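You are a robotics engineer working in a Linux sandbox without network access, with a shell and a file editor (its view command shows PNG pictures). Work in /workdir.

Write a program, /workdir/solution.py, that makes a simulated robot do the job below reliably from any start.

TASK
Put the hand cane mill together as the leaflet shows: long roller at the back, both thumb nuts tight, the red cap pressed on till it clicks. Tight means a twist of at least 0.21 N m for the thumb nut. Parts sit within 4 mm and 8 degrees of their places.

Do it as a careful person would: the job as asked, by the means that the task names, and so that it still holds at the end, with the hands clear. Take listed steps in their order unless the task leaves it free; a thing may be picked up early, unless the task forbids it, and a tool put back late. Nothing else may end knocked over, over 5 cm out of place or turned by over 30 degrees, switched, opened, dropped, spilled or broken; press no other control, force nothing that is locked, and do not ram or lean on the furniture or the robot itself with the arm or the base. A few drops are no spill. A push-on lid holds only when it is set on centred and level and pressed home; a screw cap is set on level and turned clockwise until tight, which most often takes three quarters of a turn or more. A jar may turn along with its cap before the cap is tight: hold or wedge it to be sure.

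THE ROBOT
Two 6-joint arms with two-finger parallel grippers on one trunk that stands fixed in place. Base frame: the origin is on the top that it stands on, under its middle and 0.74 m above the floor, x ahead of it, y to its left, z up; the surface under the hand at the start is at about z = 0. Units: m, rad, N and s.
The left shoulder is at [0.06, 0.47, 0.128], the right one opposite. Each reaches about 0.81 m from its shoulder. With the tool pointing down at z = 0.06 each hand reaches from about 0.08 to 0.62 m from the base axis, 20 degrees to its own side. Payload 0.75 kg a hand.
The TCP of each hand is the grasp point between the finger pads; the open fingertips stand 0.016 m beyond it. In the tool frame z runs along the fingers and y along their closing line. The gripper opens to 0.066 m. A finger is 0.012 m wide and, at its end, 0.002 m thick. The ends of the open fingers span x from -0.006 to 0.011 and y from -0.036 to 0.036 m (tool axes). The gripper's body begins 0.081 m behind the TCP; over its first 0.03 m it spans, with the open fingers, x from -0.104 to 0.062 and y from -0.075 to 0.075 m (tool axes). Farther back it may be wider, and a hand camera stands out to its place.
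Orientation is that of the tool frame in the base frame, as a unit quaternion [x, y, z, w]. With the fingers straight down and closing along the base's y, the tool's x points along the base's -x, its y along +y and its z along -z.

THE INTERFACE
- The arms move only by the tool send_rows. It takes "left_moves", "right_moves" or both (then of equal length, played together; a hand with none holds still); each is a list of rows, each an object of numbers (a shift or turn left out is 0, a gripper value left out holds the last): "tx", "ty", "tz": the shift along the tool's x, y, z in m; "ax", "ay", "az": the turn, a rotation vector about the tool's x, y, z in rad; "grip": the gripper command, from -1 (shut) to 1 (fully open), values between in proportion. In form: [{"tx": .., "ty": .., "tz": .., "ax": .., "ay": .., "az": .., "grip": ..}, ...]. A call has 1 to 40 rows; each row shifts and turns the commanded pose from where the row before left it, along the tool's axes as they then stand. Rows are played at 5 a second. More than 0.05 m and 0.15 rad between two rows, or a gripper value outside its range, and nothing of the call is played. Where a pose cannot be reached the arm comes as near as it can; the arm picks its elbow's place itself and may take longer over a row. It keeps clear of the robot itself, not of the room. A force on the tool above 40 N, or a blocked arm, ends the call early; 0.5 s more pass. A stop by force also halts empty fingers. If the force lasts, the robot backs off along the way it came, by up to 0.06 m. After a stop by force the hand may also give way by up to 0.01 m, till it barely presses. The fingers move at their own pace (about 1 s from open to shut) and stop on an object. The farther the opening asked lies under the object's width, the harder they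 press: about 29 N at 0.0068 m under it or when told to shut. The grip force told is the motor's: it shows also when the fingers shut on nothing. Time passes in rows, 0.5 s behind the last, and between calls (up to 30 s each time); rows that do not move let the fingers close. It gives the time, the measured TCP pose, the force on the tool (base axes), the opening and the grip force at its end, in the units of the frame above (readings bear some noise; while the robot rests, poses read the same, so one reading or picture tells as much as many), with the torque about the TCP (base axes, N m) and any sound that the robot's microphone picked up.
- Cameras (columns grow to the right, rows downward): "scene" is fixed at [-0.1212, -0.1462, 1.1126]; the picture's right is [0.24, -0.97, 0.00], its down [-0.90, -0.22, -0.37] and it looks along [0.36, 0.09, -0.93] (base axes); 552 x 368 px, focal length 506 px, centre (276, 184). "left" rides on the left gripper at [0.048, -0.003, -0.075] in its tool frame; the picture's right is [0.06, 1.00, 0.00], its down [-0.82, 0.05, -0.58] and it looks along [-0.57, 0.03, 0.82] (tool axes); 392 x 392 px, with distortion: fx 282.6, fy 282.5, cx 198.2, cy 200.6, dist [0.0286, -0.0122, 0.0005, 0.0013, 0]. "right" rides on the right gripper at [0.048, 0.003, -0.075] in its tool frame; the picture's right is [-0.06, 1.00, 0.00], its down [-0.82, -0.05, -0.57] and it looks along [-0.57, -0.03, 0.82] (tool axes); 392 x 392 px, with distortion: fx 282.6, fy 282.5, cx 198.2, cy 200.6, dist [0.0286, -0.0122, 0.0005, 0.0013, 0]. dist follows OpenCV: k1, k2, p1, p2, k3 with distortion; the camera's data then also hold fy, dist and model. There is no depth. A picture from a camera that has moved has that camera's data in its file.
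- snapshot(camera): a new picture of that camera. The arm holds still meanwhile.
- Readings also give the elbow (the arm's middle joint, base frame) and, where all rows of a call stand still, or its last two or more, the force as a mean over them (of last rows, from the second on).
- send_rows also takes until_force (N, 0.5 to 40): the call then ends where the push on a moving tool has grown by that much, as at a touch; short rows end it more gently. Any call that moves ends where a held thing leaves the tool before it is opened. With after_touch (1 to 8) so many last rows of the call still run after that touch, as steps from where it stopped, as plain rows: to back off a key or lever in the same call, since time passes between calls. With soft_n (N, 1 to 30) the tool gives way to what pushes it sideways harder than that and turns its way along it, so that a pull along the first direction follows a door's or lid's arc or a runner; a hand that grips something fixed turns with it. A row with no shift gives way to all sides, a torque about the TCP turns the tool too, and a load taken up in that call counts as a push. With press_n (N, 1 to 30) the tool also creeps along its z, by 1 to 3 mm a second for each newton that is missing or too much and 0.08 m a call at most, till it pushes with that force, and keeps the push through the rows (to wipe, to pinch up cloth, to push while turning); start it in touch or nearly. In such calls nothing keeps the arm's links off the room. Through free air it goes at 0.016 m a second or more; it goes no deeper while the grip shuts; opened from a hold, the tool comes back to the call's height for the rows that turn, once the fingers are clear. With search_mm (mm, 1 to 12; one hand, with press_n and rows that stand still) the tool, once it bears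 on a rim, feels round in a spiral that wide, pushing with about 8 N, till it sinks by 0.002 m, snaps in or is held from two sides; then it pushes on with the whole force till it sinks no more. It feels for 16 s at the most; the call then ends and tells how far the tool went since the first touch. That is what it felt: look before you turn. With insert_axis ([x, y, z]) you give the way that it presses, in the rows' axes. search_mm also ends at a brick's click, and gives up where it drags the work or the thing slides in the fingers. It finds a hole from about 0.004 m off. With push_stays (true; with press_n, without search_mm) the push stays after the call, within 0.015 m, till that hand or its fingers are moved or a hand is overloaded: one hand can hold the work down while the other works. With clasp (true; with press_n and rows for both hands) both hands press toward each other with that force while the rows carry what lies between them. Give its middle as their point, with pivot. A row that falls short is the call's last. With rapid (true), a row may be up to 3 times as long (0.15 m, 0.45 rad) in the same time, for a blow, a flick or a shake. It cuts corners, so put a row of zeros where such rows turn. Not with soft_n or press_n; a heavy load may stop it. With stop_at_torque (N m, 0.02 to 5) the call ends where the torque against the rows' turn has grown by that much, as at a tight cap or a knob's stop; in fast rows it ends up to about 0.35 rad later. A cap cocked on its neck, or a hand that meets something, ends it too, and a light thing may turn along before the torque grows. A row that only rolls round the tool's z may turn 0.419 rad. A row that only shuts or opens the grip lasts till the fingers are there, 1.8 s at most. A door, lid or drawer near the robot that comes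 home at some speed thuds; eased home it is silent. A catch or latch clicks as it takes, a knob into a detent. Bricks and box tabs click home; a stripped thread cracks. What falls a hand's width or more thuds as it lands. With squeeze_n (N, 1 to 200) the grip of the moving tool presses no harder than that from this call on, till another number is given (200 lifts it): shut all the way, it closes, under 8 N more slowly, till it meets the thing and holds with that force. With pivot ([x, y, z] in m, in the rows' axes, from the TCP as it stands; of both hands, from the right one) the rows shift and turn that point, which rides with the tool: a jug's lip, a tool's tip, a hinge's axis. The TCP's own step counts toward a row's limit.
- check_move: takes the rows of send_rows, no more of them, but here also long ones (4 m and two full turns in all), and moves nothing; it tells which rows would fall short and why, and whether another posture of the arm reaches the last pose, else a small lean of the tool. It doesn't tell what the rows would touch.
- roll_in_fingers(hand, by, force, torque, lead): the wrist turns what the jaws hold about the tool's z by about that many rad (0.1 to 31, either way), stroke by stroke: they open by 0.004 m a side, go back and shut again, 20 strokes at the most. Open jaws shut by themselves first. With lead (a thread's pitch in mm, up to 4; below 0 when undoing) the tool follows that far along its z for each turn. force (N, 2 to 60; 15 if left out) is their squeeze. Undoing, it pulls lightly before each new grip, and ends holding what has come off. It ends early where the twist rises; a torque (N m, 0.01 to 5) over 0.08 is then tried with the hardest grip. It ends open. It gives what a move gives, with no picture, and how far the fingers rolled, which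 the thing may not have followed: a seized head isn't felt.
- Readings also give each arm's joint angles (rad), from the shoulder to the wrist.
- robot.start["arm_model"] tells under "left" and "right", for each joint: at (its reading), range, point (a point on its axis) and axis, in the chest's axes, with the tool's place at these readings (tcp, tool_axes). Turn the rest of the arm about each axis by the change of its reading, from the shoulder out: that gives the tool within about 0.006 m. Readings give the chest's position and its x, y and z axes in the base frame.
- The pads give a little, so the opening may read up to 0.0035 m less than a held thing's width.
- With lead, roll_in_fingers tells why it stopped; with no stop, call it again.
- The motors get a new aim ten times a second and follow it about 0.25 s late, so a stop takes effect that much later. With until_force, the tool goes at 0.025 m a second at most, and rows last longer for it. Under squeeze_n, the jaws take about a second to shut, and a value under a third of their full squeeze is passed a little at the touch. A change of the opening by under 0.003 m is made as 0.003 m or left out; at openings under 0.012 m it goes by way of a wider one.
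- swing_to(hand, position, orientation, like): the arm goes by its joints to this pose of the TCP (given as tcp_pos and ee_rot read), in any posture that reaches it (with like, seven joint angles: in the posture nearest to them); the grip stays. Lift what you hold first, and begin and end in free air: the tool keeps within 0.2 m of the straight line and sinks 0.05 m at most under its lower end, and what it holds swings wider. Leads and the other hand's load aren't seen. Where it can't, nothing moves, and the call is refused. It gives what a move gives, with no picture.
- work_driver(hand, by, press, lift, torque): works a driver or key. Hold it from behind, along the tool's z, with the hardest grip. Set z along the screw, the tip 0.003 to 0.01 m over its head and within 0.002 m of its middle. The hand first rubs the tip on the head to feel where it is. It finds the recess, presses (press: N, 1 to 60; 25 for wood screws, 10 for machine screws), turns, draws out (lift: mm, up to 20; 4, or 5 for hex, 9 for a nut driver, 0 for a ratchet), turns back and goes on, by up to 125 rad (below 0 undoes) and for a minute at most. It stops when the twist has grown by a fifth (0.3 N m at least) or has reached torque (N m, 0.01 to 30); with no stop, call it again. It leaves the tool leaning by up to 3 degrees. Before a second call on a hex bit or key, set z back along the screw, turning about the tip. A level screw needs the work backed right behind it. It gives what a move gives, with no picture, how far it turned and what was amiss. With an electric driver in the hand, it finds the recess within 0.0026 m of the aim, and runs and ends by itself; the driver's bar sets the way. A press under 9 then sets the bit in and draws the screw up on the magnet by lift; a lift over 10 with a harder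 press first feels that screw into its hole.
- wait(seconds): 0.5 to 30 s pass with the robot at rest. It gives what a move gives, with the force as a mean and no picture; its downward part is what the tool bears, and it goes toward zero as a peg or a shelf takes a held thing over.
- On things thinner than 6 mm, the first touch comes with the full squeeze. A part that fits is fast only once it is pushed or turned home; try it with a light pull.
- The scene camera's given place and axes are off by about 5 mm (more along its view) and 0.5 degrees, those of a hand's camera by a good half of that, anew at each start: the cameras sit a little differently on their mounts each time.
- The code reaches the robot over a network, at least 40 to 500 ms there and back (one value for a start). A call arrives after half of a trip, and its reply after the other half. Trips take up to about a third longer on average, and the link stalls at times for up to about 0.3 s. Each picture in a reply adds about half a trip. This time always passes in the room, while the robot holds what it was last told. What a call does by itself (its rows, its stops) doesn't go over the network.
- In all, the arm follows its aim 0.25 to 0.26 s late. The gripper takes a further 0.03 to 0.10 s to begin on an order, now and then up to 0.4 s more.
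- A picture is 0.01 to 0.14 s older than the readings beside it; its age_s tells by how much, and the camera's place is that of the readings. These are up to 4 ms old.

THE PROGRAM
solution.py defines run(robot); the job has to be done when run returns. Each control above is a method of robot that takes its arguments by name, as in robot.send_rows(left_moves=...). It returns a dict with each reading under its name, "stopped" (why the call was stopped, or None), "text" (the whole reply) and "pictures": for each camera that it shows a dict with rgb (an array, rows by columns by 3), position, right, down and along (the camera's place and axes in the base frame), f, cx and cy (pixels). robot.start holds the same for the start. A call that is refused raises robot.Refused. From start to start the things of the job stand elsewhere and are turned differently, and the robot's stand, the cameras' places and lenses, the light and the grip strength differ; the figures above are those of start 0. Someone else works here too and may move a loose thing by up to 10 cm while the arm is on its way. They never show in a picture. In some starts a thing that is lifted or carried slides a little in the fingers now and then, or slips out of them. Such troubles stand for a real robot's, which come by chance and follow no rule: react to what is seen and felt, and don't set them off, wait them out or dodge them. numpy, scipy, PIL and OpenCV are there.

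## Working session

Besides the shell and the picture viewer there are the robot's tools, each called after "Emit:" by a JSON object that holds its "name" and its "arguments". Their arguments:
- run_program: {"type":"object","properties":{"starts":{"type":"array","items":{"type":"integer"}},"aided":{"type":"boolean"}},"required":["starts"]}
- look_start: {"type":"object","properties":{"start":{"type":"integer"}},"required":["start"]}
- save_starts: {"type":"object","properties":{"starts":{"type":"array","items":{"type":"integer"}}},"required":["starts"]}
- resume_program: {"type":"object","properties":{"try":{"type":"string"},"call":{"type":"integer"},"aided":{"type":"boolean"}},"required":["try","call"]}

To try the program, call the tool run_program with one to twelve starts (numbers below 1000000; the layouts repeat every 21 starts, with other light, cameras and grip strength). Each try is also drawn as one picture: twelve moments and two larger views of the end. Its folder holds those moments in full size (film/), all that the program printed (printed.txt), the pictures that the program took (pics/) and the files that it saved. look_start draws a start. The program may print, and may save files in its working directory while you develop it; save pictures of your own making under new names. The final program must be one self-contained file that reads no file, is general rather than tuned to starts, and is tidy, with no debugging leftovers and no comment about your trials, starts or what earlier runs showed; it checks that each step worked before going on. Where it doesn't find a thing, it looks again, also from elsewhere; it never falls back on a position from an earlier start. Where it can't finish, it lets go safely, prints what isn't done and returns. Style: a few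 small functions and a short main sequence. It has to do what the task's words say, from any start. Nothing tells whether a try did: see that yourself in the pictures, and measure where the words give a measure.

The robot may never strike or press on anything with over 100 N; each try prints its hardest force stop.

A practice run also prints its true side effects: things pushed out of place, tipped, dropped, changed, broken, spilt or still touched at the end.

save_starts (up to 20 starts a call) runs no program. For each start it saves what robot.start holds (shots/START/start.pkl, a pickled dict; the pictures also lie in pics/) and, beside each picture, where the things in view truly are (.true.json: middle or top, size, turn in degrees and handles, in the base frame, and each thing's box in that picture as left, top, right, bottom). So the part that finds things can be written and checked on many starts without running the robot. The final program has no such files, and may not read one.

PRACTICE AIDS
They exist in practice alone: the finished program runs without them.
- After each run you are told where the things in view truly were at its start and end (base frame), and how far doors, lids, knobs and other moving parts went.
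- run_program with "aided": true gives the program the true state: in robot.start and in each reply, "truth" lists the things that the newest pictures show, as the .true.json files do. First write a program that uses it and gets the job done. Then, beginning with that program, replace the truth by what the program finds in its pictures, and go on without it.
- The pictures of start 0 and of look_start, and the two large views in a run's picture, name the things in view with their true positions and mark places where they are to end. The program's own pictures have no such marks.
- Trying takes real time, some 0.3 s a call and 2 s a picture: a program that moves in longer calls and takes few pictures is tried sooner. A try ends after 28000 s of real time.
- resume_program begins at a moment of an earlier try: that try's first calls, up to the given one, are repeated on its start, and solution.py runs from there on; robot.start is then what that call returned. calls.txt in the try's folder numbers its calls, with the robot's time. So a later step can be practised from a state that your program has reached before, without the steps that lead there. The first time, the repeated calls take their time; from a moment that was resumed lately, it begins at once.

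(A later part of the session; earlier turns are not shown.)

```bash
cd /workdir; cat src/i_plan.py src/j_hands.py
```

```text
# ---------------------------------------------------------------- choosing an arm and a grip

# seats: gives the poses at which a thing may end; rise: the height that it is lowered from.
Goal = namedtuple('Goal', 'seats rise coaxial', defaults=(45, False))
# grip: the tool's pose on the thing as it rests; grasp: the thing's pose in the tool once it is lifted.
Plan = namedtuple('Plan', 'cost arm thing grip grasp seat', defaults=(None,) * 5)
LEANS = np.radians([0, 12, 24, 36, 45, -12, -24, -36])
SIDE_LEANS = np.radians([24, 36, 41, 45, 50, 54, 70, 90, -24, -36, -41, -45, -50, -54, -70, -90])
DEEP = PAD - [0, 0, 3]


def tipped(thing, angle):
    """The pose of a thing that lies, when its top end has been raised till it leans by the angle."""
    pose = spin(np.arctan2(thing.pose[1, 2], thing.pose[0, 2]), thing.pose[:3, 3]) @ frame(turn=(0, angle, 0))
    return above(pose, thing.bottom - apply(pose, thing.shape.points)[:, 2].min())


def hinged(thing, grasp, part):
    """The tool's pose on a roller that has swung part of the way up between the fingers, to end in the given grasp."""
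    tool, point = tipped(thing, 0) @ inv(grasp), apply(inv(grasp), DEEP)
    return frame(apply(tipped(thing, (1 - part) * tilt_of(thing.pose)), point) - apply(tool, DEEP)) @ tool


def grasps(hold, leans, headings, point):
    """Poses of a thing in the tool, with a point between the fingers on its axis."""
    for lean, heading in itertools.product(leans, headings):
        height = hold.tips + (FINGER[0][4] - point[2]) * np.cos(lean) + 5 * np.sin(abs(lean))
        yield inv(frame((0, 0, height)) @ tool_axes(heading * DEG, lean) @ frame(-point))


def grips(thing, coaxial):
    """The ways to take a thing, each as the tool poses that it passes in doing so, and the grasp that results."""
    hold, flip = thing.hold, frame((0, 0, thing.shape.height), (0, np.pi, 0))
    if thing.swings:
        return [([hinged(thing, grasp, part) for part in (0, 1 / 3, 1)], grasp)
                for grasp in grasps(hold, LEANS, hold.headings[:2], PAD)]
    leans, point = (LEANS[:1], PAD * [0, 1, 1]) if coaxial else (SIDE_LEANS, DEEP) if thing.lying else (LEANS, PAD)
    options = [grasp @ flip if thing.upturned else grasp for grasp in grasps(hold, leans, hold.headings, point)]
    poses = [thing.pose, thing.pose @ flip] if thing.name == 'spacer' else [thing.pose]
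    return [([pose @ inv(grasp)], grasp) for pose in poses for grasp in options]


def effort(arm, poses, rise, width, obstacles, floor=0):
    """How awkward it is to work at the first of some tool poses, pass the others and rise; infinite if it can't be done."""
    work, poses = poses[0], [*poses, above(poses[-1], rise)]
    if work[2, 2] > -0.53 or apply(work, hand(width).points)[:, 2].min() < floor - 2:
        return np.inf
    if not all(arm.reaches(pose, 0.08) for pose in poses):
        return np.inf
    angles = [arm.solve(pose) for pose in poses]
    room = min(clearance(arm.bodies(joints, width)[:3], obstacles) for joints in angles)
    if room < 1.5:
        return np.inf
    failures = sum(norm((work - pose)[:2, 3]) < 25 and abs(work - pose)[:3, :3].max() < 0.3 for pose in arm.mishaps)
    return ((np.pi - tilt_of(work)) / (15 * DEG) + 10 * abs(work[2, 1]) + 8 * max(0, 1.0 - min(joints[2] for joints in angles))
            + 0.4 * abs(angles[0][5]) + 30 / (room + 3) + 0.4 * max(0, 15 - arm.base_room(angles[0])) + 2.5 * failures)


def opening(thing, margin):
    return min(OPEN, thing.hold.width + margin)


def cheapest(plans):
    return min(plans, key=lambda plan: plan.cost, default=Plan(np.inf))


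def takings(bench, thing, omit=None, coaxial=False):
    """The ways to take a thing, with how awkward each is."""
    obstacles, floor = bench.standing(thing, omit) + FIXTURES, min(thing.bottom, 2)
    return [Plan(effort(arm, tools, 50, opening(thing, 14), obstacles, floor), arm, thing, inv(thing.pose) @ tools[0], grasp)
            for tools, grasp in grips(thing, coaxial) for arm in bench.arms]


def plan_move(bench, thing, goal):
    """The least awkward way to take a thing to its goal."""
    best, known, obstacles, seats = Plan(np.inf, thing=thing), {}, bench.standing(thing) + FIXTURES, list(goal.seats(thing))
    for plan in sorted(takings(bench, thing, coaxial=goal.coaxial), key=lambda plan: plan.cost):
        for seat in seats if plan.cost < best.cost else ():
            pose = seat @ inv(plan.grasp)
            key = plan.arm, *np.round(pose[:3] * [20, 20, 20, .3]).ravel()
            if key not in known:
                known[key] = effort(plan.arm, [pose], goal.rise, opening(thing, 8), obstacles)
            best = cheapest([best, plan._replace(cost=plan.cost + 1.5 * known[key], seat=seat)])
    return best


def upright(thing, place):
    """Poses at which a thing stands at a place, at any turn."""
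    return turns(place @ spin(yaw_of(inv(place) @ (tipped(thing, 0) if thing.lying else thing.pose))), 15)


def roomy(bench, thing, seats):
    """Those of some seats on the table at which a thing keeps clear of all others."""
    obstacles = bench.standing(thing) + FIXTURES
    return [seat for seat in seats if clearance([(thing.shape, above(seat, 10))], obstacles) > 12]


def on_table(bench, spots):
    return Goal(lambda thing: roomy(bench, thing, [seat for spot in spots for seat in upright(thing, frame(spot))]))


def on_its_side(bench, spot, direction):
    attitudes = turns(spin(direction) @ frame(turn=(0, np.pi / 2, 0)), 15)
    return Goal(lambda thing: roomy(bench, thing, [resting(thing.shape, attitude, spot) for attitude in attitudes]))


def free_spots(bench, thing):
    """Free places on the table, well apart, those that both arms reach best first."""
    spots, chosen = np.mgrid[60:480:20, -400:401:20, :1].reshape(3, -1).T, []
    room = (np.min([distances(bench.standing(thing) + FIXTURES, spots + [0, 0, z], 100) for z in (5, 20)], 0)
            - min(30, norm(thing.shape.points[:, :2], axis=1).max()))
    reach = np.max([norm(spots[:, :2] - arm.shoulder[:2], axis=1) for arm in bench.arms], 0)
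    order = np.argsort(np.maximum(reach, 500) - 1.5 * np.minimum(room, 60))
    for spot in spots[order[room[order] > 20]]:
        if all(norm(spot - other) > 50 for other in chosen) and on_table(bench, [spot]).seats(thing):
            chosen.append(spot)
    return chosen


def stopover(bench, thing, stops, goal, limit):
    """That one of the stops, if any, by way of which a thing gets to its goal less awkwardly than the limit."""
    home, best = thing.pose, None
    for stop in stops:
        there = plan_move(bench, thing, stop)
        if there.cost < limit:
            thing.pose = there.seat
            cost = max(there.cost, plan_move(bench, thing, goal).cost)
            thing.pose = home
            if cost < limit:
                best, limit = stop, cost
        if limit < 14:
            break
    return best


# ---------------------------------------------------------------- looking closely

def square_end(top):
    corners = [(np.array([corner, corner * [1, 1, 0] + [0, 0, 88]]), ANY) for corner in square(10, top - 1)]
    return Shape(Solid(np.r_[square(9.9, 87), square(9.9, top - 1), square(8, top)]), marks=[(square(9, top), ANY), *corners])


# The turns to try, as step and end in degrees: first for a part's outline, then for its square alone.
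UNSURE_TURNS = {'plate': (180, 360), 'gear': (10, 30), 'drive gear': (10, 30)}
SQUARES = {'gear': (faces(15, [(square(10.5, 15), DARK)]), 30), 'drive gear': (faces(24, [(square(10.5, 24), DARK)]), 30),
           'short roller': (square_end(104), 5), 'long roller': (square_end(128.5), 5)}
SLIDES = np.array([nudge((x, 0, z, 0, swing * DEG, 0)) for x in range(-5, 6) for z in np.arange(-4.5, 17, 1.5)
                   for swing in np.arange(-6, 6.1, 1.5)])


def outlook(bench, arm, goal, shape, pose, enough):
    """The tool's pose, level with a goal and as near to it as can be, from which enough points of a shape's outline show."""
    back, obstacles = unit(goal[:3, 0] * [1, 1, 0]), bench.obstacles(arm)

    def merit(stop):
        if stop is not goal and not (arm.reaches(stop, 0.03) and clearance(arm.bodies(arm.solve(stop)), obstacles) > 8):
            return -np.inf
        view = arm.view(bench.robot.start['pictures'][arm.side], stop)
        load = [(arm.held.shape, stop @ arm.grasp)] if arm.held else []
        return min(enough, len(view.edges(shape, pose, load)[0])) - norm(stop - goal)

    shifts = [*np.outer((-70, -40, 40, 70, 100, 130), back), *np.outer((-70, -45, 45, 70), np.cross(back, (0, 0, 1)))]
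    return max([goal] + [frame(shift) @ goal for shift in shifts], key=merit)


def sight(bench, arm, thing, span, sigma):
    """Corrects a loose thing's pose from a new picture; the first one also settles which way it is turned."""
    view, screens, unsure = arm.look(), bench.standing(thing), not (thing.known or thing.swings)
    guesses = turns(thing.pose, *UNSURE_TURNS[thing.name]) if unsure and thing.name in UNSURE_TURNS else [thing.pose]
    found = max((refit(view, thing.shape, guess, span, sigma, screens) for guess in guesses), key=lambda found: found.quality)
    log('SIGHT', thing.name, round(found.quality, 2), found.count, found.pose[:3, 3] - thing.pose[:3, 3])
    if found.quality < (0.3 if thing.name in ROLLERS else 0.36):
        thing.give_up()
    thing.pose, thing.known = found.pose, True
    if unsure and thing.name in SQUARES:
        shape, step = SQUARES[thing.name]
        log('SQUARE', np.array([evidence([view], shape, pose, screens) for pose in turns(thing.pose, step, 90)]).round(1))
        thing.pose = max(turns(thing.pose, step, 90), key=lambda pose: evidence([view], shape, pose, screens))


def check_load(bench, arm, view):
    """Corrects where the thing sits in the fingers, in which it may slide and swing. False if that doesn't show."""
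    thing, pad, screens = arm.held, arm.pose @ frame(PAD), bench.standing()
    if not arm.holding:
        raise Trouble('the %s left the fingers' % thing.name)

    def refine(guess, swing=0):
        start = pad @ frame(turn=(0, swing * DEG, 0)) @ inv(pad) @ guess
        return fit([view], thing.shape, guess, (1.2, .3, 1.2, .01, .1 if arm.bumped else .03, .03), pad, start, (4, 3, 2, 2), screens)

    def merit(other):
        change = gap(pad, other.pose @ inv(found.pose) @ pad)
        return other.quality - 0.003 * norm(change[:3]) - 0.005 * min(30, norm(change[3:]) / DEG)

    found = refine(arm.pose @ arm.first_grasp)
    if arm.bumped:
        other = max((refine(arm.pose @ arm.first_grasp, swing) for swing in (-7, 7)), key=merit)
        found = other if other.quality > found.quality + 0.03 else found
    for good, swings in ((0.6, range(-26, 27, 13)), (0.45, range(-91, 92, 13))):
        if found.quality < good:
            hinges = [pad @ frame(turn=(0, swing * DEG, 0)) for swing in swings]
            other = max((refine(guess) for hinge in hinges for guess in search(
                view, thing.shape, hinge @ inv(pad) @ arm.load, hinge @ SLIDES @ inv(hinge), 3, screens)), key=merit)
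            log('  alt', round(found.quality, 2), round(other.quality, 2), gap(pad, other.pose @ inv(found.pose) @ pad) / UNITS)
            if merit(other) > found.quality + 0.06:
                found, arm.first_grasp = other, inv(arm.pose) @ other.pose
    log('LOAD', thing.name, round(found.quality, 2), gap(pad, found.pose @ inv(arm.load) @ pad) / UNITS, round(arm.width, 1))
    arm.grasp = inv(arm.pose) @ found.pose
    return found.quality > 0.38


def check_mill(bench, arm, view, span):
    """Corrects where the mill stands, if enough of it shows."""
    screens = [(thing.shape, arm.load if thing is arm.held else thing.pose) for thing in bench.things
               if not thing.fitted and thing is not bench.foot]
    found = refit(view, bench.mill(), bench.foot.pose, span, (2, 2, 1.5, .008, .008, .008), screens)
    log('MILL', round(found.quality, 2), found.count, gap(bench.foot.pose, found.pose) / UNITS)
    if found.count > 80:
        if found.quality < 0.3:
            bench.foot.give_up()
        bench.move_mill(found.pose)


def astray(arm, seat):
    """How far the load is from a seat, along the base's axes."""
    return (arm.load - seat)[:3, 3]


def watch(bench, arm, place, span=10):
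    """Looks at the load and at the mill, and tells how far the load is from its place."""
    view = arm.look()
    check_mill(bench, arm, view, span)
    shown, end = check_load(bench, arm, view), bench.foot.pose @ place @ inv(arm.grasp)
    log('SEEN', gap(bench.foot.pose @ place, arm.load) / UNITS)
    if not (shown and arm.reaches(end) and clearance(arm.bodies(arm.solve(end))[:3], bench.standing() + FIXTURES) > -2):
        raise Trouble('the %s has shifted too far in the fingers' % arm.held.name)
    return astray(arm, bench.foot.pose @ place)


# ---------------------------------------------------------------- taking

def approach(bench, plan, goal):
    """Brings an open hand over the thing, and plans anew if that turns out to stand otherwise than was thought."""
    for _ in range(4):
        arm, thing = plan.arm, plan.thing
        log('PLAN', thing.name, arm.side, round(plan.cost, 1), 'lean', round(180 - tilt_of(plan.grasp) / DEG), thing.middle)
        before, over = thing.pose, above(thing.pose @ plan.grip, 50)
        bench.park(bench.other(arm))
        arm.grip(opening(thing, 34))
        stop = outlook(bench, arm, over, thing.shape, thing.pose, 140) if thing.swings else over
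        log('OUTLOOK', (stop - over)[:2, 3])
        bench.travel(arm, stop)
        sight(bench, arm, thing, 25, (6, 6, 1.5, .012, .012, .1))
        if norm(thing.pose[:3, 3] - before[:3, 3]) < 10 and norm(gap(before, thing.pose)[3:]) < 5 * DEG:
            if stop is not over:
                bench.travel(arm, above(thing.pose @ plan.grip, 50))
            return plan
        plan = plan_move(bench, thing, goal)
        if not plan.arm:
            break
    raise Trouble('no way to take the %s to its place' % thing.name)


def close_on(bench, plan):
    """Lowers the fingers round the thing, checking where it is on the way, and shuts them."""
    arm, thing = plan.arm, plan.thing
    arm.grip(opening(thing, 14))
    clear = min(40, thing.top - apply(thing.pose @ plan.grip, PAD)[2] + 11)
    for height, pace, sigma in ((clear, 10, 2), (0, 4, 1)):
        arm.move(above(thing.pose @ plan.grip, height), pace)
        sight(bench, arm, thing, 8, (sigma, sigma, 1.2, .007, .007, .04))
    for tries_left in (2, 1, 0):
        miss = gap(frame(PAD), inv(arm.pose) @ thing.pose @ plan.grip @ frame(PAD))
        if norm(miss[:3]) < 1.3 or not tries_left:
            break
        arm.move(thing.pose @ plan.grip, 2)
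    log('miss', miss / UNITS)
    if norm(miss[:3]) > 4.5:
        raise Trouble('the fingers do not get round the %s' % thing.name)
    miss *= [1, 0, 1, 0, 1, not thing.hold.flats]
    arm.held, arm.grasp = thing, frame(PAD) @ nudge(miss) @ frame(-PAD) @ plan.grasp
    arm.first_grasp, arm.bumped = arm.grasp, False
    arm.grip(0)


def lift_clear(bench, arm):
    """Raises the hand straight up till its load is well free of everything, or as far as it can go."""
    free = next((rise for rise in range(0, 150, 10)
                 if clearance([(arm.held.shape, above(arm.load, rise))], bench.standing()) > 0), 0)
    goal = next(filter(arm.reaches, (above(arm.pose, rise) for rise in range(free + 35, 0, -5))), None)
    if goal is not None:
        arm.move(goal, 6, free=False)


def check_square(arm):
    """Lets a roller go if the fingers' width tells that it stands turned otherwise, or lies the other way round."""
    thing, excess = arm.held, arm.width - arm.held.hold.width
    log('FLATS', arm.width)
    if not -2 < excess < (3.7 if thing.lying else 1):
        pose = end_for_end(thing.shape, thing.pose) if thing.lying else thing.pose @ spin(45 * DEG)
        let_go(arm)
        thing.pose, thing.known = pose, True
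        raise Trouble('the fingers are not on the flats of the roller')


def take(bench, plan, goal):
    """Picks a thing up; a roller that lies swings upright between the fingers. Returns the plan that was followed."""
    plan = approach(bench, plan, goal)
    arm, thing = plan.arm, plan.thing
    close_on(bench, plan)
    if thing.name in ROLLERS:
        check_square(arm)
    if thing.swings:
        arc = [hinged(thing, plan.grasp, part) for part in np.linspace(0, 1, 10)]
        arm.grip(0, newtons=6)
        arm.follow([angles for a, b in zip(arc, arc[1:]) for angles in arm.line(b, a)], 5, free=False)
        arm.grip(0)
    lift_clear(bench, arm)
    check_load(bench, arm, arm.look())
    if thing.name in ROLLERS and arm.width > thing.hold.width + 1:
        raise Trouble('the fingers hold the roller by its corners')
    return plan


# ---------------------------------------------------------------- placing

STIRS = 1.2, 1.8, 2.4, 3
PECKS = np.r_[np.zeros((2, 2)), circle(1.5, 0, sides=4)[[0, 2, 1, 3], :2]]


def steered(arm, shift, turn):
    """The tool's pose once the wrist alone, whose joints stick least, has shifted the load sideways and turned it."""
    wrist = apply(arm.pose, -LINKS[5])
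    x, y, z = arm.load[:3, 3] - wrist
    return frame(wrist, ((turn * x - shift[1]) / z, (shift[0] + turn * y) / z, turn)) @ frame(-wrist) @ arm.pose


def hover(arm, pose):
    """Brings the load to a pose from a little over it, so that the joints are set for going on down."""
    goal = pose @ inv(arm.grasp)
    arm.follow(arm.line(above(goal, 2.5)) + arm.line(goal, above(goal, 2.5)), 3, not arm.bumped)


def sink(arm, seat, step, steer):
    """Lowers the load by a step, steering it over the seat if asked to. Tells by how much it fell short."""
    miss = astray(arm, seat)[:2]
    goal = steered(arm, -0.7 * miss * (norm(miss) > 0.6), 0.7 * yaw_of(seat @ inv(arm.load))) if steer else arm.pose
    arm.creep([above(goal, -step)], 3)
    return (arm.pose - goal)[2, 3] + step


def stir(arm, radius):
    """Moves the load round a small circle, twisting it to and fro."""
    ring, twist = circle(radius, 0, sides=8)[:, :2], min(0.03, 0.6 / arm.held.shape.radius) * 2 / radius
    arm.creep([steered(arm, (x, y), twist * x * y) for x, y in (*ring, ring[0], (0, 0))], 1.3)
    arm.bumped = True


def lower(arm, seat, ledges, depth, end=-6, mouth=np.inf):
    """Lowers the load to a height over its seat; False if it comes to stand before that.

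    Down to the mouth it is steered. Near ledges and under depth it goes in short steps; over depth it is stirred where it catches.
    """
    lag, ease, stirs, caught = 0, np.inf, 0, np.inf
    while (height := astray(arm, seat)[2]) > end:
        log('  at', astray(arm, seat), 'F', arm.force, 'strain', round(arm.force[2] - ease + lag, 1), round(lag, 1), true_of(arm))
        if arm.force[2] - ease + lag < (5.5 if height > depth else 9):
            step = np.clip(height - max([depth] + [ledge + 2.5 for ledge in ledges if ledge < height + 3.5]), 1.1, 8)
            lag = max(0, lag + sink(arm, seat, step, height > mouth - 1.5))
            if ease == np.inf or step > 3 and lag < 2:
                lag, ease = 0, arm.force[2]
            continue
        stirs, caught = stirs * (height > caught - 3), height
        if height < depth or stirs == len(STIRS):
            return False
        stir(arm, STIRS[stirs])
        log('  stirred', STIRS[stirs])
        lag, stirs = 0, stirs + 1
    return True


def insert(bench, arm, place, ledges, depth=4):
    """Works the load down to within depth of its place on the foot, or till it clicks; the last ledge is the mouth."""
    at, clicks = np.array([0, 0, ledges[0]]), arm.clicks
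    for aside in PECKS:
        aimed, guided = frame((*aside, 0)) @ place, at[2] + 9 < ledges[-1]
        hover(arm, frame(at * [guided, guided, 1] + [0, 0, 7]) @ bench.foot.pose @ aimed)
        if lower(arm, bench.foot.pose @ aimed, ledges, depth, ledges[-1] + 4, ledges[-1]):
            watch(bench, arm, place)
            lower(arm, bench.foot.pose @ aimed, ledges, depth, mouth=ledges[-1])
        at = watch(bench, arm, place)
        log('PECK', arm.held.name, aside, 'IN' if at[2] < depth else 'stuck', at, true_of(arm))
        if at[2] < depth or arm.clicks > clicks:
            return
    raise Trouble('the %s does not go in' % arm.held.name)


def let_go(arm):
    """Opens the fingers and draws them up past the thing, which it returns."""
    thing, pose = arm.held, arm.load
    arm.grip(opening(thing, 8))
    thing.pose, thing.known, arm.held = pose, False, None
    arm.move(above(arm.pose, min(45, thing.top - arm.lowest + 15)), 5, free=False)
    return thing


def set_down(bench, arm, seat):
    """Puts the load on the table."""
    bench.travel(arm, above(seat, 16) @ inv(arm.grasp))
    check_load(bench, arm, arm.look())
    arm.move(above(seat, 9) @ inv(arm.grasp), 3)
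    lower(arm, seat, [], 12, mouth=3)
    thing = let_go(arm)
    sight(bench, arm, thing, 15, (3, 3, 2, .02, .02, .05))


def put_aside(bench, arm):
    """Sets the load down on the free spot that is easiest to get to: upright if it can, else as it hangs."""
    lift_clear(bench, arm)
    check_load(bench, arm, arm.look())
    thing, obstacles, spots = arm.held, bench.standing() + FIXTURES, free_spots(bench, arm.held)[:20]
    for attitude in (np.eye(4), arm.load):
        seats = [resting(thing.shape, spin(turn * DEG) @ attitude, spot) for spot in spots for turn in range(0, 360, 30)]
        plan = cheapest(Plan(effort(arm, [above(seat, 7) @ inv(arm.grasp)], 40, opening(thing, 8), obstacles), seat=seat)
                        for seat in roomy(bench, thing, seats))
        if plan.cost < np.inf:
            bench.park(bench.other(arm))
            return set_down(bench, arm, plan.seat)
    raise Trouble('no room to put the %s down' % thing.name)


def shift(bench, thing, goal):
    """Moves a loose thing to a goal on the table."""
    log('SHIFT', thing.name, thing.middle)
    plan = plan_move(bench, thing, goal)
    if not plan.arm:
        raise Trouble('no way to move the %s' % thing.name)
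    plan = take(bench, plan, goal)
    set_down(bench, plan.arm, plan.seat)


def make_room(bench, thing):
    """Moves the neighbour that is most in the way of taking a thing, if there is one; True if so."""
    neighbours = [other for other in bench.loose() if other is not thing and norm(other.middle - thing.middle) < 150]
    costs = [cheapest(takings(bench, thing, other)).cost for other in neighbours]
    if not neighbours or min(costs) + 6 >= cheapest(takings(bench, thing)).cost:
        return False
    neighbour = neighbours[np.argmin(costs)]
    shift(bench, neighbour, on_table(bench, [spot for spot in free_spots(bench, neighbour) if norm(spot - thing.middle) > 130][:6]))
    return True


def hand_over(bench, thing, goal, limit):
    """Stands a thing where it is easier to take on, or first lays it down where it can be stood up; True if it can."""
    spots = free_spots(bench, thing)
    stop = stopover(bench, thing, [on_table(bench, [spot]) for spot in spots[:12]], goal, limit - 3)
    if not stop and limit == np.inf and (thing.upturned or thing.lying and not thing.swings):
        stops = [on_its_side(bench, spot, turn * DEG) for spot in spots[:5] for turn in range(0, 360, 45)]
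        stop = stopover(bench, thing, stops, on_table(bench, spots[:3]), limit)
    if stop:
        shift(bench, thing, stop)
    return bool(stop)


def fetch(bench, things, goal):
    """Takes the handiest of some things, after moving it or a neighbour if that is needed. Returns the plan."""
    for _ in range(5):
        plan = cheapest(plan_move(bench, thing, goal) for thing in things)
        if plan.cost < 20 or not (make_room(bench, plan.thing) or hand_over(bench, plan.thing, goal, plan.cost)):
            if plan.arm:
                return take(bench, plan, goal)
            break
    plan.thing.lost = True
    raise Trouble('no way to take the %s to its place' % plan.thing.name)
```

```bash
cd /workdir; cat src/k_job.py
```

```text
# ---------------------------------------------------------------- putting parts on

THREAD_PITCH = 1.25
FREE_RUN = 31
TIGHT = 0.36
JOURNALS = 10.6
ROCKS = [(0, 0), (-3, 1), (-3, -1), (3, 1), (3, -1), (0, 1.5), (0, -1.5)]


def leave(bench, arm, place, proud=0):
    """Lets the load go, and checks that it sits in its place, or at most so much over it."""
    thing = let_go(arm)
    view = arm.look()
    check_mill(bench, arm, view, 10)
    seat = above(bench.foot.pose @ place, proud / 2)
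    found = refit(view, thing.shape, seat, 8, (1.5, 1.5, 2 + proud / 2, .02, .02, .06), bench.standing(thing))
    thing.pose, miss = found.pose, gap(seat, found.pose)
    log('RESULT', thing.name, round(found.quality, 2), miss / UNITS, tr(thing.name))
    if found.quality < 0.25 or norm(miss[:3]) > 3.5 + proud / 2 or norm(miss[3:5]) > (5 + proud) * DEG:
        raise Trouble('the %s does not sit in its place' % thing.name)
    return thing


def slip_on(bench, arm, place, ledges):
    insert(bench, arm, place, ledges)
    return leave(bench, arm, place)


def rock_on(bench, arm, place, ledges):
    """Lowers the plate over the studs; where it catches on the three journals, tilts it to meet them one by one."""
    insert(bench, arm, place, ledges, depth=JOURNALS + 5)
    for rock in ROCKS * 3:
        seat = bench.foot.pose @ place
        low, high = np.sort(apply(inv(seat) @ arm.load, [(x, 0, 0) for x, _ in STUDS])[:, 2])
        if high < 4:
            return leave(bench, arm, place)
        log('ROCK', rock, round(low, 1), round(high, 1), tr('short roller'), tr('long roller'))
        seat, height = (seat @ frame(turn=np.radians([*rock, 0])), JOURNALS + 4) if low > 4 else (seat, min(high, JOURNALS + 4))
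        hover(arm, frame((*astray(arm, seat)[:2], height)) @ seat)
        lower(arm, seat, [JOURNALS, 6], 1.8)
        watch(bench, arm, place)
    raise Trouble('the plate does not go down')


def wrist_range(bench, arm):
    """The wrist's angles between which the hand can roll where it is."""
    obstacles = bench.obstacles(arm)

    def free(angle):
        angles = np.r_[arm.joints[:5], angle]
        return clearance(arm.bodies(angles, opening(arm.held, 11))[:1], obstacles) > 2 and arm.base_room(angles) > 0

    return [[arm.angles[5], *itertools.takewhile(free, np.linspace(arm.angles[5], end, 30))][-1] for end in (-2.75, 2.75)]


def grip_anew(arm, axis, angle, squeeze=8):
    """Lets the nut go, brings the tool back onto its axis and the wrist to an angle, and holds the nut again."""
    arm.grip(opening(arm.held, 11))
    arm.send([axis @ spin(yaw_of(inv(axis) @ arm.aim))])
    arm.roll(angle - arm.angles[5], 0.41)
    arm.grip(opening(arm.held, -squeeze))
    if arm.width < opening(arm.held, -3.6):
        raise Trouble('the nut left the fingers')


def tighten(arm):
    """Turns on in small steps till the twist is well over what is asked for; False if it stays low."""
    arm.grip(0)
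    twists, width = [], arm.width
    while len(twists) < 14 and max(twists, default=0) < TIGHT and arm.width > width - 2:
        arm.roll(0.05, 0.1)
        twists.append(arm.twist)
    log('TIGHTEN', np.array(twists), width, arm.width)
    return np.mean(sorted(twists)[-2:]) > TIGHT - 0.07


def screw_on(bench, arm, place, ledges):
    """Sets a nut on its stud, runs it down in strokes of the wrist, slowly toward the end, and tightens it."""
    insert(bench, arm, place, ledges, depth=11.5)
    (first, last), turned = wrist_range(bench, arm), 0
    log('RANGE', first, last)
    arm.rezero()
    axis = arm.aim @ frame((0, 0, 3))
    arm.send([axis])
    while turned < 2 * FREE_RUN and last - first > 1:
        before, (most, step) = arm.angles[5], (FREE_RUN - turned, 0.41) if turned < FREE_RUN - 1 else (3.8, 0.1)
        free = arm.roll(min(last - before, most), step, stop_at_torque=0.15)
        stroke = arm.angles[5] - before
        turned, axis = turned + stroke, axis @ frame((0, 0, stroke * THREAD_PITCH / (2 * np.pi)))
        log('  stroke', round(turned, 1), free, arm.twist, arm.force, (arm.pose - bench.foot.pose @ place)[:3, 3], arm.width, tr('nut'))
        grip_anew(arm, axis, first, 4 if turned < FREE_RUN - 1 else 8)
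        if free and turned < FREE_RUN + 12:
            continue
        if tighten(arm):
            break
        grip_anew(arm, axis, first)
    else:
        let_go(arm)
        raise Lost('a nut does not get tight')
    if turned < FREE_RUN / 2:
        print('A nut is tight before it is down on the plate.')
    return let_go(arm)


def plan_press(bench, thing, top):
    """The handiest arm and tool pose for putting the ends of the shut fingers on a point of a thing."""
    obstacles = bench.standing(thing) + FIXTURES
    poses = [frame(top) @ tool_axes(heading * DEG, lean) @ frame((-3.2 - 4 * np.sign(lean), 0, -FINGER[0][4]))
             for heading in range(0, 360, 15) for lean in LEANS]
    return min(itertools.product(bench.arms, poses), key=lambda pair: effort(pair[0], [pair[1]], 22, 0, obstacles))


def press_on(bench, arm, place, ledges):
    """Sets the cap on its pin, and presses on it with shut fingers till it clicks."""
    clicks = sum(arm.clicks for arm in bench.arms)
    insert(bench, arm, place, ledges, depth=6.5)
    cap = leave(bench, arm, place, proud=5)
    arm, pose = plan_press(bench, cap, apply(bench.foot.pose @ place, (0, 0, cap.shape.height + 2)))
    touch = inv(bench.foot.pose) @ pose
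    bench.park(bench.other(arm))
    arm.grip(0)
    bench.travel(arm, above(pose, 20))
    for newtons in (18, 24, 28, 30):
        check_mill(bench, arm, arm.look(), 20)
        arm.move(above(bench.foot.pose @ touch, 9), 4)
        arm.move(bench.foot.pose @ touch, 2, free=False)
        arm.press(newtons)
        arm.move(above(arm.pose, 22), 4, free=False)
        log('  cap', tr('cap'))
        if sum(arm.clicks for arm in bench.arms) > clicks:
            return cap
    raise Trouble('the cap does not click')


# ---------------------------------------------------------------- the job

# Where a kind of part goes on the foot, the heights over that at which it may catch, its turns, and how it is put on.
Step = namedtuple('Step', 'name spots height ledges turns put', defaults=(None, slip_on))
STEPS = [Step('cup', [CUP_SEAT], 16, [14]),
         Step('bush', BEARINGS, 16.5, [13.5]),
         Step('short roller', BEARINGS[1:], 21, [57.4, 18], range(15, 360, 30)),
         Step('long roller', BEARINGS[:1], 21, [57.4, 18], range(0, 360, 90)),
         Step('spacer', STUDS, 30, [91]),
         Step('plate', [(0, PLATE_Y)], 99, [62, 50.5, 26, 22], [0], rock_on),
         Step('nut', STUDS, 107, [14], put=screw_on),
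         Step('drive gear', BEARINGS[:1], 109.7, [51.3, 39.8], range(0, 360, 90)),
         Step('gear', BEARINGS[1:], 109.7, [15.3], range(15, 360, 30)),
         Step('crank', BEARINGS[:1], 133.7, [27.3, 15.8], [0]),
         Step('cap', BEARINGS[:1], 150, [12.5], put=press_on)]


def fitted_at(bench, names, place):
    """The part with one of the names that has been put on the foot over or under a place, if any."""
    return next((thing for thing in bench.things if thing.fitted and thing.name in names
                 and norm((inv(bench.foot.pose) @ thing.pose - place)[:2, 3]) < 10), None)


def empty_places(bench, step):
    places = [frame((*spot, step.height)) for spot in step.spots]
    return [place for place in places if not fitted_at(bench, [step.name], place)]


def seats_for(bench, step, thing):
    """The poses that a thing may take on the mill; a gear's square hole has to match its roller's square."""
    for place in empty_places(bench, step):
        base = bench.foot.pose @ place
        for seat in [base @ spin(turn * DEG) for turn in step.turns] if step.turns else upright(thing, base):
            if step.name != 'gear' or abs(wrap(yaw_of(inv(fitted_at(bench, ROLLERS, place).pose) @ seat), np.pi / 2)) < 15 * DEG:
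                yield seat


def carry_over(bench, arm, place, rise):
    """Brings the load over its place, by way of a pose from which the mill shows if it doesn't from there."""
    goal = above(bench.foot.pose @ place, rise) @ inv(arm.grasp)
    stop = outlook(bench, arm, goal, bench.mill(), bench.foot.pose, 250)
    if stop is not goal:
        log('OUTLOOK', (stop - goal)[:2, 3])
        bench.travel(arm, stop)
        watch(bench, arm, place, 20)
    bench.travel(arm, above(bench.foot.pose @ place, rise) @ inv(arm.grasp))
    watch(bench, arm, place, 20)


def fit_part(bench, step):
    """Puts one part of a step on the mill; one that is on the foot but not in its place comes first."""
    things = bench.loose(step.name)
    amiss = [thing for thing in things if bench.foot.shape.distance(apply(inv(bench.foot.pose), [thing.middle]) * [1, 1, 0])[0] < 5]
    plan = fetch(bench, amiss or things, Goal(partial(seats_for, bench, step), step.ledges[0] + 15, step.put is screw_on))
    arm, place = plan.arm, inv(bench.foot.pose) @ plan.seat
    carry_over(bench, arm, place, step.ledges[0] + 12)
    thing = step.put(bench, arm, place, step.ledges)
    thing.pose, thing.fitted = bench.foot.pose @ place, True


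def recover(bench):
    """Finds what has been lost, and empties the hands."""
    for arm in bench.arms:
        if arm.held:
            arm.grip(0)
        if arm.held and not arm.holding:
            arm.held.pose, arm.held.lost = frame(arm.load[:3, 3] * [1, 1, 0]), True
            arm.held = None
            bench.lift(arm, 165)
            arm.grip(OPEN)
    for thing in [thing for thing in bench.things if thing.lost]:
        look_again(bench, thing)
    for arm in bench.arms:
        if arm.held:
            put_aside(bench, arm)


def carry_out(bench, step):
    """Puts all parts of a step on the mill; after trouble it starts afresh, and rather in another posture."""
    for arm in bench.arms:
        arm.mishaps.clear()
    for _ in range(len(step.spots) + 10):
        try:
            recover(bench)
            log('=====', step.name, checkpoint(bench))
            fit_part(bench, step)
        except (Trouble, bench.robot.Refused) as trouble:
            print('Trouble with the %s: %s.' % (step.name, trouble))
            log('TROUBLE', trouble)
            for arm in bench.arms:
                arm.mishaps.append(arm.pose)
        if not empty_places(bench, step):
            return
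    raise Lost('the %s is not in its place' % step.name)


def release(arm):
    """Lowers the load till it stands on whatever is under it, and lets it go."""
    seat = resting(arm.held.shape, arm.load, apply(arm.load, arm.held.shape.core) * [1, 1, 0])
    with suppress(Trouble):
        lower(arm, seat, [], np.inf)
    let_go(arm)


def withdraw(bench):
    """Sets down what a hand still holds, and takes both hands clear."""
    for arm in bench.arms:
        for action in (partial(put_aside, bench), release):
            with suppress(Trouble, bench.robot.Refused):
                if arm.held:
                    action(arm)
    for arm in bench.arms:
        with suppress(Trouble, bench.robot.Refused):
            bench.park(arm)


def run(robot):
    bench, steps = Bench(robot), list(STEPS)
    try:
        explore(bench)
        while steps:
            carry_out(bench, steps[0])
            steps.pop(0)
        print('The mill is put together.')
    except (Lost, Trouble, robot.Refused) as trouble:
        print('Stopped: %s. Not done: %s.' % (trouble, ', '.join(step.name for step in steps)))
    withdraw(bench)
```

```bash
cd /workdir/dev; for f in replay.py f1.py f4.py ends_t3.py dry.py dry2.py ed.py idx.py stub.sh build.py; do echo "#### $f"; cat $f; done
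```

```text
#### replay.py
"""Rebuilds the calibration and the things of a built run from its pictures."""
from lib import *
import lib
lib.log=lambda *a:None
def pics(run):
    r='/workdir/runs/'+run
    P=sorted([p for p in glob.glob(r+'/pics/*.png') if not os.path.basename(p).startswith('000_')],key=lambda p:int(os.path.basename(p).split('_')[0]))
    return dict(zip([int(l.split()[0]) for l in open(r+'/calls.txt') if 'snapshot' in l],P))
class Fake:
    class Refused(Exception): pass
    def __init__(s,start): s.start=start
def set_arm(arm,pic):
    pose=camera_pose(pic)@inv(arm.mount0); pose[:3,3]+=arm.shift; arm.angles=arm.solve(pose)
def view_at(b,run,call,width=66):
    p=pics(run)[call]; pic=load_pic(p)
    if 'scene' in p: return View(pic,camera_pose(pic))
    arm=b.arms['right' in p]; set_arm(arm,pic); arm.width=width
    v=arm.view(pic,arm.pose); v.arm,v.angles=arm,arm.angles; return v
def rebuild(run):
    f=f'/tmp/bench_{run}.pkl'
    b=Bench(Fake(pickle.load(open(f'/workdir/shots/{run.split("start")[1]}/start.pkl','rb'))))
    for a in b.arms: a.mount0=a.mount
    keep=('zero','shift','shoulder','mount')
    if os.path.exists(f):
        A,T=pickle.load(open(f,'rb'))
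        for a,v in zip(b.arms,A): vars(a).update(v)
        b.things=[Thing(*t) for t in T]; return b
    Q=list(pics(run).items())
    def look(arm):
        c,p=Q.pop(0); assert arm.side in p,(c,p); return view_at(b,run,c)
    def snapshot(camera):
        c,p=Q.pop(0); assert 'scene' in p; return {'pictures':{'scene':load_pic(p)}}
    def follow(self,path,pace=30,free=True): self.angles=path[-1]-self.zero
    b.robot.snapshot=snapshot; Arm.look=look; Arm.follow=follow; Arm.rezero=lambda s:None; Arm.grip=lambda *a,**k:None
    lib._explore(b); print('explored till',Q[0])
    pickle.dump(([{k:getattr(a,k) for k in keep} for a in b.arms],[(t.name,t.pose) for t in b.things]),open(f,'wb'))
    return b
def assemble(b,upto,extra=0):
    """Puts the parts of the steps before one on the mill, and so many of that step."""
    for st in STEPS:
        n=extra if st.name==upto else len(st.spots)
        for spot,t in list(zip(st.spots,b.loose(st.name)))[:n]:
            t.pose,t.fitted=b.foot.pose@frame((*spot,st.height))@spin((st.turns or [0])[0]*DEG),True
        if st.name==upto: break
if __name__=='__main__':
    for run in sys.argv[1:]:
        b=rebuild(run); print(run,[(t.name,t.middle.round()) for t in b.things][:6])
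#### f1.py
from replay import *
def case(run):
    b=rebuild(run)
    if run.endswith('95'):
        assemble(b,'nut'); t=min(b.loose('nut'),key=lambda t:t.middle[1]); first=(712,714,716,718,720); close=(722,724,726,728); true=(302,-193,115); spot=b.foot.pose@frame((105,11,0))
    else:
        assemble(b,'gear'); t=max(b.loose('gear'),key=lambda t:t.middle[0]); first=(1604,1606,1608,1610,1612); close=(1614,1616,1618,1620); true=(217,-79,40)
    t.lost=True
    b.things+=[]
    V=[view_at(b,run,c) for c in first]; C=[view_at(b,run,c) for c in close]
    screens=[(o.shape,o.pose) for o in b.things if o.name in KINDS and not o.lost]+FIXTURES
    return b,t,V,C,screens,np.array(true,float)
if __name__=='__main__':
  ims=[]
  for run in ('050_start95','050_start89'):
    b,t,V,C,screens,true=case(run)
    print(run,'mill misfit',[gap(b.foot.pose,refit(v,b.mill(),b.foot.pose,20,(5,5,5,.01,.01,.01),[]).pose)[:3] for v in V+C])
    rests=list(itertools.product(FALLEN.get(t.name,[0]),{0,*DECKS}))
    found=[c for r in rests for c in candidates(V,t.name,*r,screens,(true-150,true+150))]
    for c in sorted(found,key=likelihood,reverse=True)[:6]: print('  cand',round(c.score,1),c.thing.middle,round(tilt_of(c.thing.pose)/DEG))
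    g=max(found,key=likelihood).thing.pose
    f=lib._settle(C,t.shape,g,screens); print('settle',f.quality,f.count,apply(f.pose,t.shape.core),tilt_of(f.pose)/DEG)
    for v in C:
        u,w=v.pixels(apply(f.pose,t.shape.core)[None])[0]; im=overlay(v,[(t.shape,f.pose),(b.mill(),b.foot.pose)],3,screens)[::-1,::-1].copy(); ims.append(cv2.getRectSubPix(im,(390,390),(float(u*3),float(w*3)))[::-1,::-1])
  mont(ims,'/tmp/a.png',4,1.0,flip=False)
#### f4.py
from f1 import *
ims=[]
for run in ('050_start95','050_start89'):
    b,t,V,C,screens,true=case(run); t0=time.time()
    others=[(o.shape,o.pose) for o in b.things if not(o.lost or o.fitted or o is b.foot or o.name=='wall')]+FIXTURES
    for name,W in (('first',V),('all',V+C)):
        W=[v.without(others,(b.mill(),b.foot.pose)) for v in W]
        rests=list(itertools.product(FALLEN.get(t.name,[0]),{0,*DECKS}))
        found=[c for r in rests for c in candidates(W,t.name,*r,screens,(true-150,true+150))]; print(run,name,true,round(time.time()-t0))
        for c in sorted(found,key=lambda c:-c.score)[:6]: print('  cand',round(c.score,1),c.thing.middle,round(tilt_of(c.thing.pose)/DEG))
    g=min(found,key=lambda c:norm(c.thing.middle-true)-5*c.score+50*c.thing.lying); print('nearest',g.score,g.thing.middle)
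    f=lib._settle(W[5:],t.shape,g.thing.pose,screens); print('settle',f.quality,f.count,apply(f.pose,t.shape.core),tilt_of(f.pose)/DEG)
    for v in W[5:]:
        v.image=(v.image*(.4+.6*v.kept*v.free)[...,None]).astype(np.uint8); ims.append(overlay(v,[(t.shape,f.pose)],1,screens))
mont(ims,'/tmp/a.png',4,1.0,flip=False)
#### ends_t3.py
from ends_data import *
def rich(top,mode):
    flank = [(18, 2.7), (20.5, 2.6), (23, 2.1), (25.9, 0.8)]
    tooth = np.array([(r, -w, 11.8) for r, w in flank] + [(r, w, 11.8) for r, w in flank[::-1]])
    places=[spin(k*30*DEG) for k in range(12)]
    teeth = np.vstack([apply(p, tooth) for p in places])
    solid=Solid(np.r_[tooth,tooth*[1,1,0]],UNSEEN)
    tips=[(apply(p,np.array([(25.95,0,0),(25.95,0,11.8)])),ANY) for p in places]
    return Shape(rod((18, 0), (18, 11.8), cue=UNSEEN), rod((13, 11.8), (13, top)), *[solid.moved(p) for p in places],
                 marks=[(teeth, ANY),(teeth * [1, 1, 0], ANY), (square(10.5, top), DARK)]+tips*mode, under=[(square(10.5, 0), DARK)])
if __name__=='__main__':
    ims=[]
    for run,k in (('048_start17',1),):
        r=list(records(f'/workdir/runs/{run}/examine.pkl'))[k]; V=unpack(r); scr=[(SHAPES[n],P) for n,P in r['screens']]+FIXTURES
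        print('guess',apply(r['guess'],SHAPES['gear'].core),r['guess'][:3,2])
        for sh in (SHAPES['gear'],rich(15,0),rich(15,1)):
            t=time.time(); f=lib._settle(V,sh,r['guess'],scr); print(round(f.quality,2),f.count,apply(f.pose,sh.core),f.pose[:3,2],round(time.time()-t,1))
            for v in V:
                u,w=v.pixels(apply(f.pose,sh.core)[None])[0]; im=overlay(v,[(sh,f.pose)],3)[::-1,::-1].copy(); ims.append(cv2.getRectSubPix(im,(380,380),(float(u*3),float(w*3))))
    mont(ims,'/tmp/a.png',4,1.0,flip=False)
    # recorded close views
    for p in sorted(glob.glob('/workdir/runs/048_*/views.pkl')):
        for r in records(p):
            if r['kind']=='sight' and r['things'][r['thing']]['name']=='gear':
                T=r['things'][r['thing']]['pose']; tl=round(tilt_of(T)/DEG)
                if not 60<tl<130 and r['call']%4: continue
                v=View(*r['view'],[(Shape(*fingers(r['width'])),r['pose'])]); o=[]
                for sh in (SHAPES['gear'],rich(15,0),rich(15,1)):
                    f=refit(v,sh,r['before'][0],r['span'],r['sigma'],[]); o.append(f'{f.quality:.2f}/{norm(apply(f.pose,sh.core)-apply(T,sh.core)):.1f}')
                print(p.split('/')[-2],r['call'],tl,*o)
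#### dry.py
from sv import *
import lib
class Kin:
    class Refused(Exception): pass
    def __init__(s,st): s.start=st
def dry(i):
    b,D=load_survey(RUNS[i]); b.robot=Kin(None); things,_=pickle.load(open(RUNS[i]+'/found.pkl','rb'))
    b.things=[Thing(n,p@spin(-np.pi/2) if n=='crank' and OLD else p) for n,p in things]
    b.things+=[Thing('wall',t.pose@frame((225,0,0))) for t in b.things if t.name=='leaflet']
    T=[truth_pose(t) for t in D['truth']]
    for t in b.things:
        c=[P for n,P in T if n==t.name and P is not None and norm(P[:3,3]-t.pose[:3,3])<15]
        if c and not t.lying and t.name!='foot': t.pose=frame(t.pose[:3,3])@spin(yaw_of(c[0]))
    out=[]
    def log(*a):
        if a[0]=='PLAN': out.append(f'{a[1][:2]}:{a[2][0]}{a[3]:.0f}/{a[5]}')
        if a[0] in('SHIFT','TROUBLE'): out.append(f'[{a[0]} {a[1]}]')
    lib.log=log; lib.checkpoint=lambda b:0; lib.complete=lambda *a:None
    def follow(self,path,pace=30,free=True):
        for q in path:
            if not self.reaches(self.forward(q),-0.05): out.append('UNREACH')
        self.angles=path[-1]-self.zero; self.aim=self.forward(self.angles)
    def grip(self,w,newtons=200): self.width=max(w,self.held.hold.width-2) if self.held else w
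    Arm.follow=follow; Arm.grip=grip; Arm.look=lambda s:None
    for a in b.arms: a.force=0
    lib.sight=lambda bench,arm,thing,span,sigma:setattr(thing,'pose',above(thing.pose,-thing.bottom) if thing.bottom<0 else thing.pose)
    lib.check_square=lambda arm:None; lib.outlook=lambda b,a,g,*_:g; lib.lower=lambda arm,seat,*a,**k: arm.move(seat@inv(arm.grasp))
    lib.check_load=lambda *a:True; lib.check_mill=lambda *a:None; lib.refit=lambda v,s,g,*a:Fit(g,1,100)
    def put(bench,arm,place,ledges):
        arm.move(bench.foot.pose@place@inv(arm.grasp))
        if arm.held.name=='nut': out.append('R%.1f'%np.diff(lib.wrist_range(bench,arm))[0])
        t=lib.let_go(arm)
        if t.name=='cap':
            t0=time.time(); arm,P=lib.plan_press(bench,t,apply(t.pose,(0,0,19))); bench.park(bench.other(arm)); arm.grip(0); bench.travel(arm,above(P,20)); out.append('P%.0f/%.1fs'%(180-tilt_of(P)/DEG,time.time()-t0))
        return t
    t0=time.time()
    try:
        for st in STEPS: lib.screw_on=put if st.name=="nut" else None; lib.carry_out(b,st._replace(put=put))
    except (Trouble,Lost,AttributeError) as e: out.append("FAILED "+str(e))
    lib.withdraw(b)
    print(RUNS[i].split('_')[-1],' '.join(out),round(time.time()-t0),flush=True)
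OLD=True
if __name__=='__main__':
    for i in map(int,sys.argv[1:]): dry(i)
#### dry2.py
"""kinematic test of fallen poses: python3 dry2.py layout seed..."""
import dry
from dry import *
_carry=lib.carry_out
def test(i,seed):
    rng=np.random.default_rng(seed)
    def carry(b,st):
        L=b.loose(st.name)
        if st.name in FALLEN and st.name not in ROLLERS and L:
            t=L[0]; tilt=rng.choice(FALLEN[st.name][1:])
            for _ in range(200):
                spot=np.array([rng.uniform(120,480),rng.uniform(-420,420),0])
                P=resting(t.shape,spin(rng.uniform(0,6.28))@frame(turn=(0,tilt*DEG,0)),spot)
                if clearance([(t.shape,above(P,10))],b.standing(t)+FIXTURES)>5: break
            t.pose=P; lib.log('TROUBLE',f'<{st.name} {tilt} {spot[:2].round()}>')
        try: _carry(b,st)
        except Lost as e:
            lib.log('TROUBLE','XXXXXX')
            for t,p in zip(b.loose(st.name),lib.empty_places(b,st)): t.pose=next(lib.seats_for(b,st,t)); t.fitted=True
    lib.carry_out=carry; lib.print=lambda *a:None
    dry(i)
for i in map(int,sys.argv[1:]): test(i,i)
#### ed.py
def sub(f,a,b,n=1):
    p='/workdir/src/'+f; s=open(p).read(); assert s.count(a)>=1,(f,a); open(p,'w').write(s.replace(a,b) if n==0 else s.replace(a,b,n))
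def between(f,a,b,new):
    p='/workdir/src/'+f; s=open(p).read(); i=s.index(a); j=s.index(b,i); open(p,'w').write(s[:i]+new+s[j:])
#### idx.py
import sys,glob,os
r='/workdir/runs/'+sys.argv[1]
P=sorted([p for p in glob.glob(r+'/pics/*.png') if not os.path.basename(p).startswith('000_')],key=lambda p:int(os.path.basename(p).split('_')[0]))
C=[l.split() for l in open(r+'/calls.txt')]
S=[c for c in C if c[3]=='snapshot']
if __name__=='__main__':
    from mont import mont
    import cv2
    a,b=int(sys.argv[2]),int(sys.argv[3]); ims=[]
    sc=float(sys.argv[5]) if len(sys.argv)>5 else .8
    print(len(P),len(S))
    for c,p in zip(S,P):
        if a<=int(c[0])<=b:
            im=cv2.imread(p)
            if im.shape[0]==im.shape[1]: im=im[::-1,::-1].copy()
            else: im=cv2.resize(im,(392,261))
            im=cv2.resize(im,None,fx=sc,fy=sc,interpolation=cv2.INTER_CUBIC); cv2.putText(im,f'c{c[0]} {os.path.basename(p)[:-4]}',(4,14),0,0.5,(0,255,255),1); ims.append(im)
    mont(ims,'/tmp/a.png',int(sys.argv[4]) if len(sys.argv)>4 else 5,1.0,flip=False)
#### stub.sh
printf "import sys; sys.path.insert(0,'/workdir/dev')\nfrom lib import run\n" > /workdir/solution.py
#### build.py
import glob,re,ast
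s='\n'.join(open(f).read().rstrip('\n')+'\n' for f in sorted(glob.glob('/workdir/src/[a-z]_*.py')))
s=re.sub(r'(?m)^ *log\(.*\n','',s)
s=re.sub(r'\n{4,}','\n\n\n',s)
ast.parse(s)
assert not re.search(r'\b(UNITS|tr|checkpoint|log)\b',s.replace('np.log','')),'leftover'
open('/workdir/solution.py','w').write(s); print(len(s.split('\n')),'lines')
```

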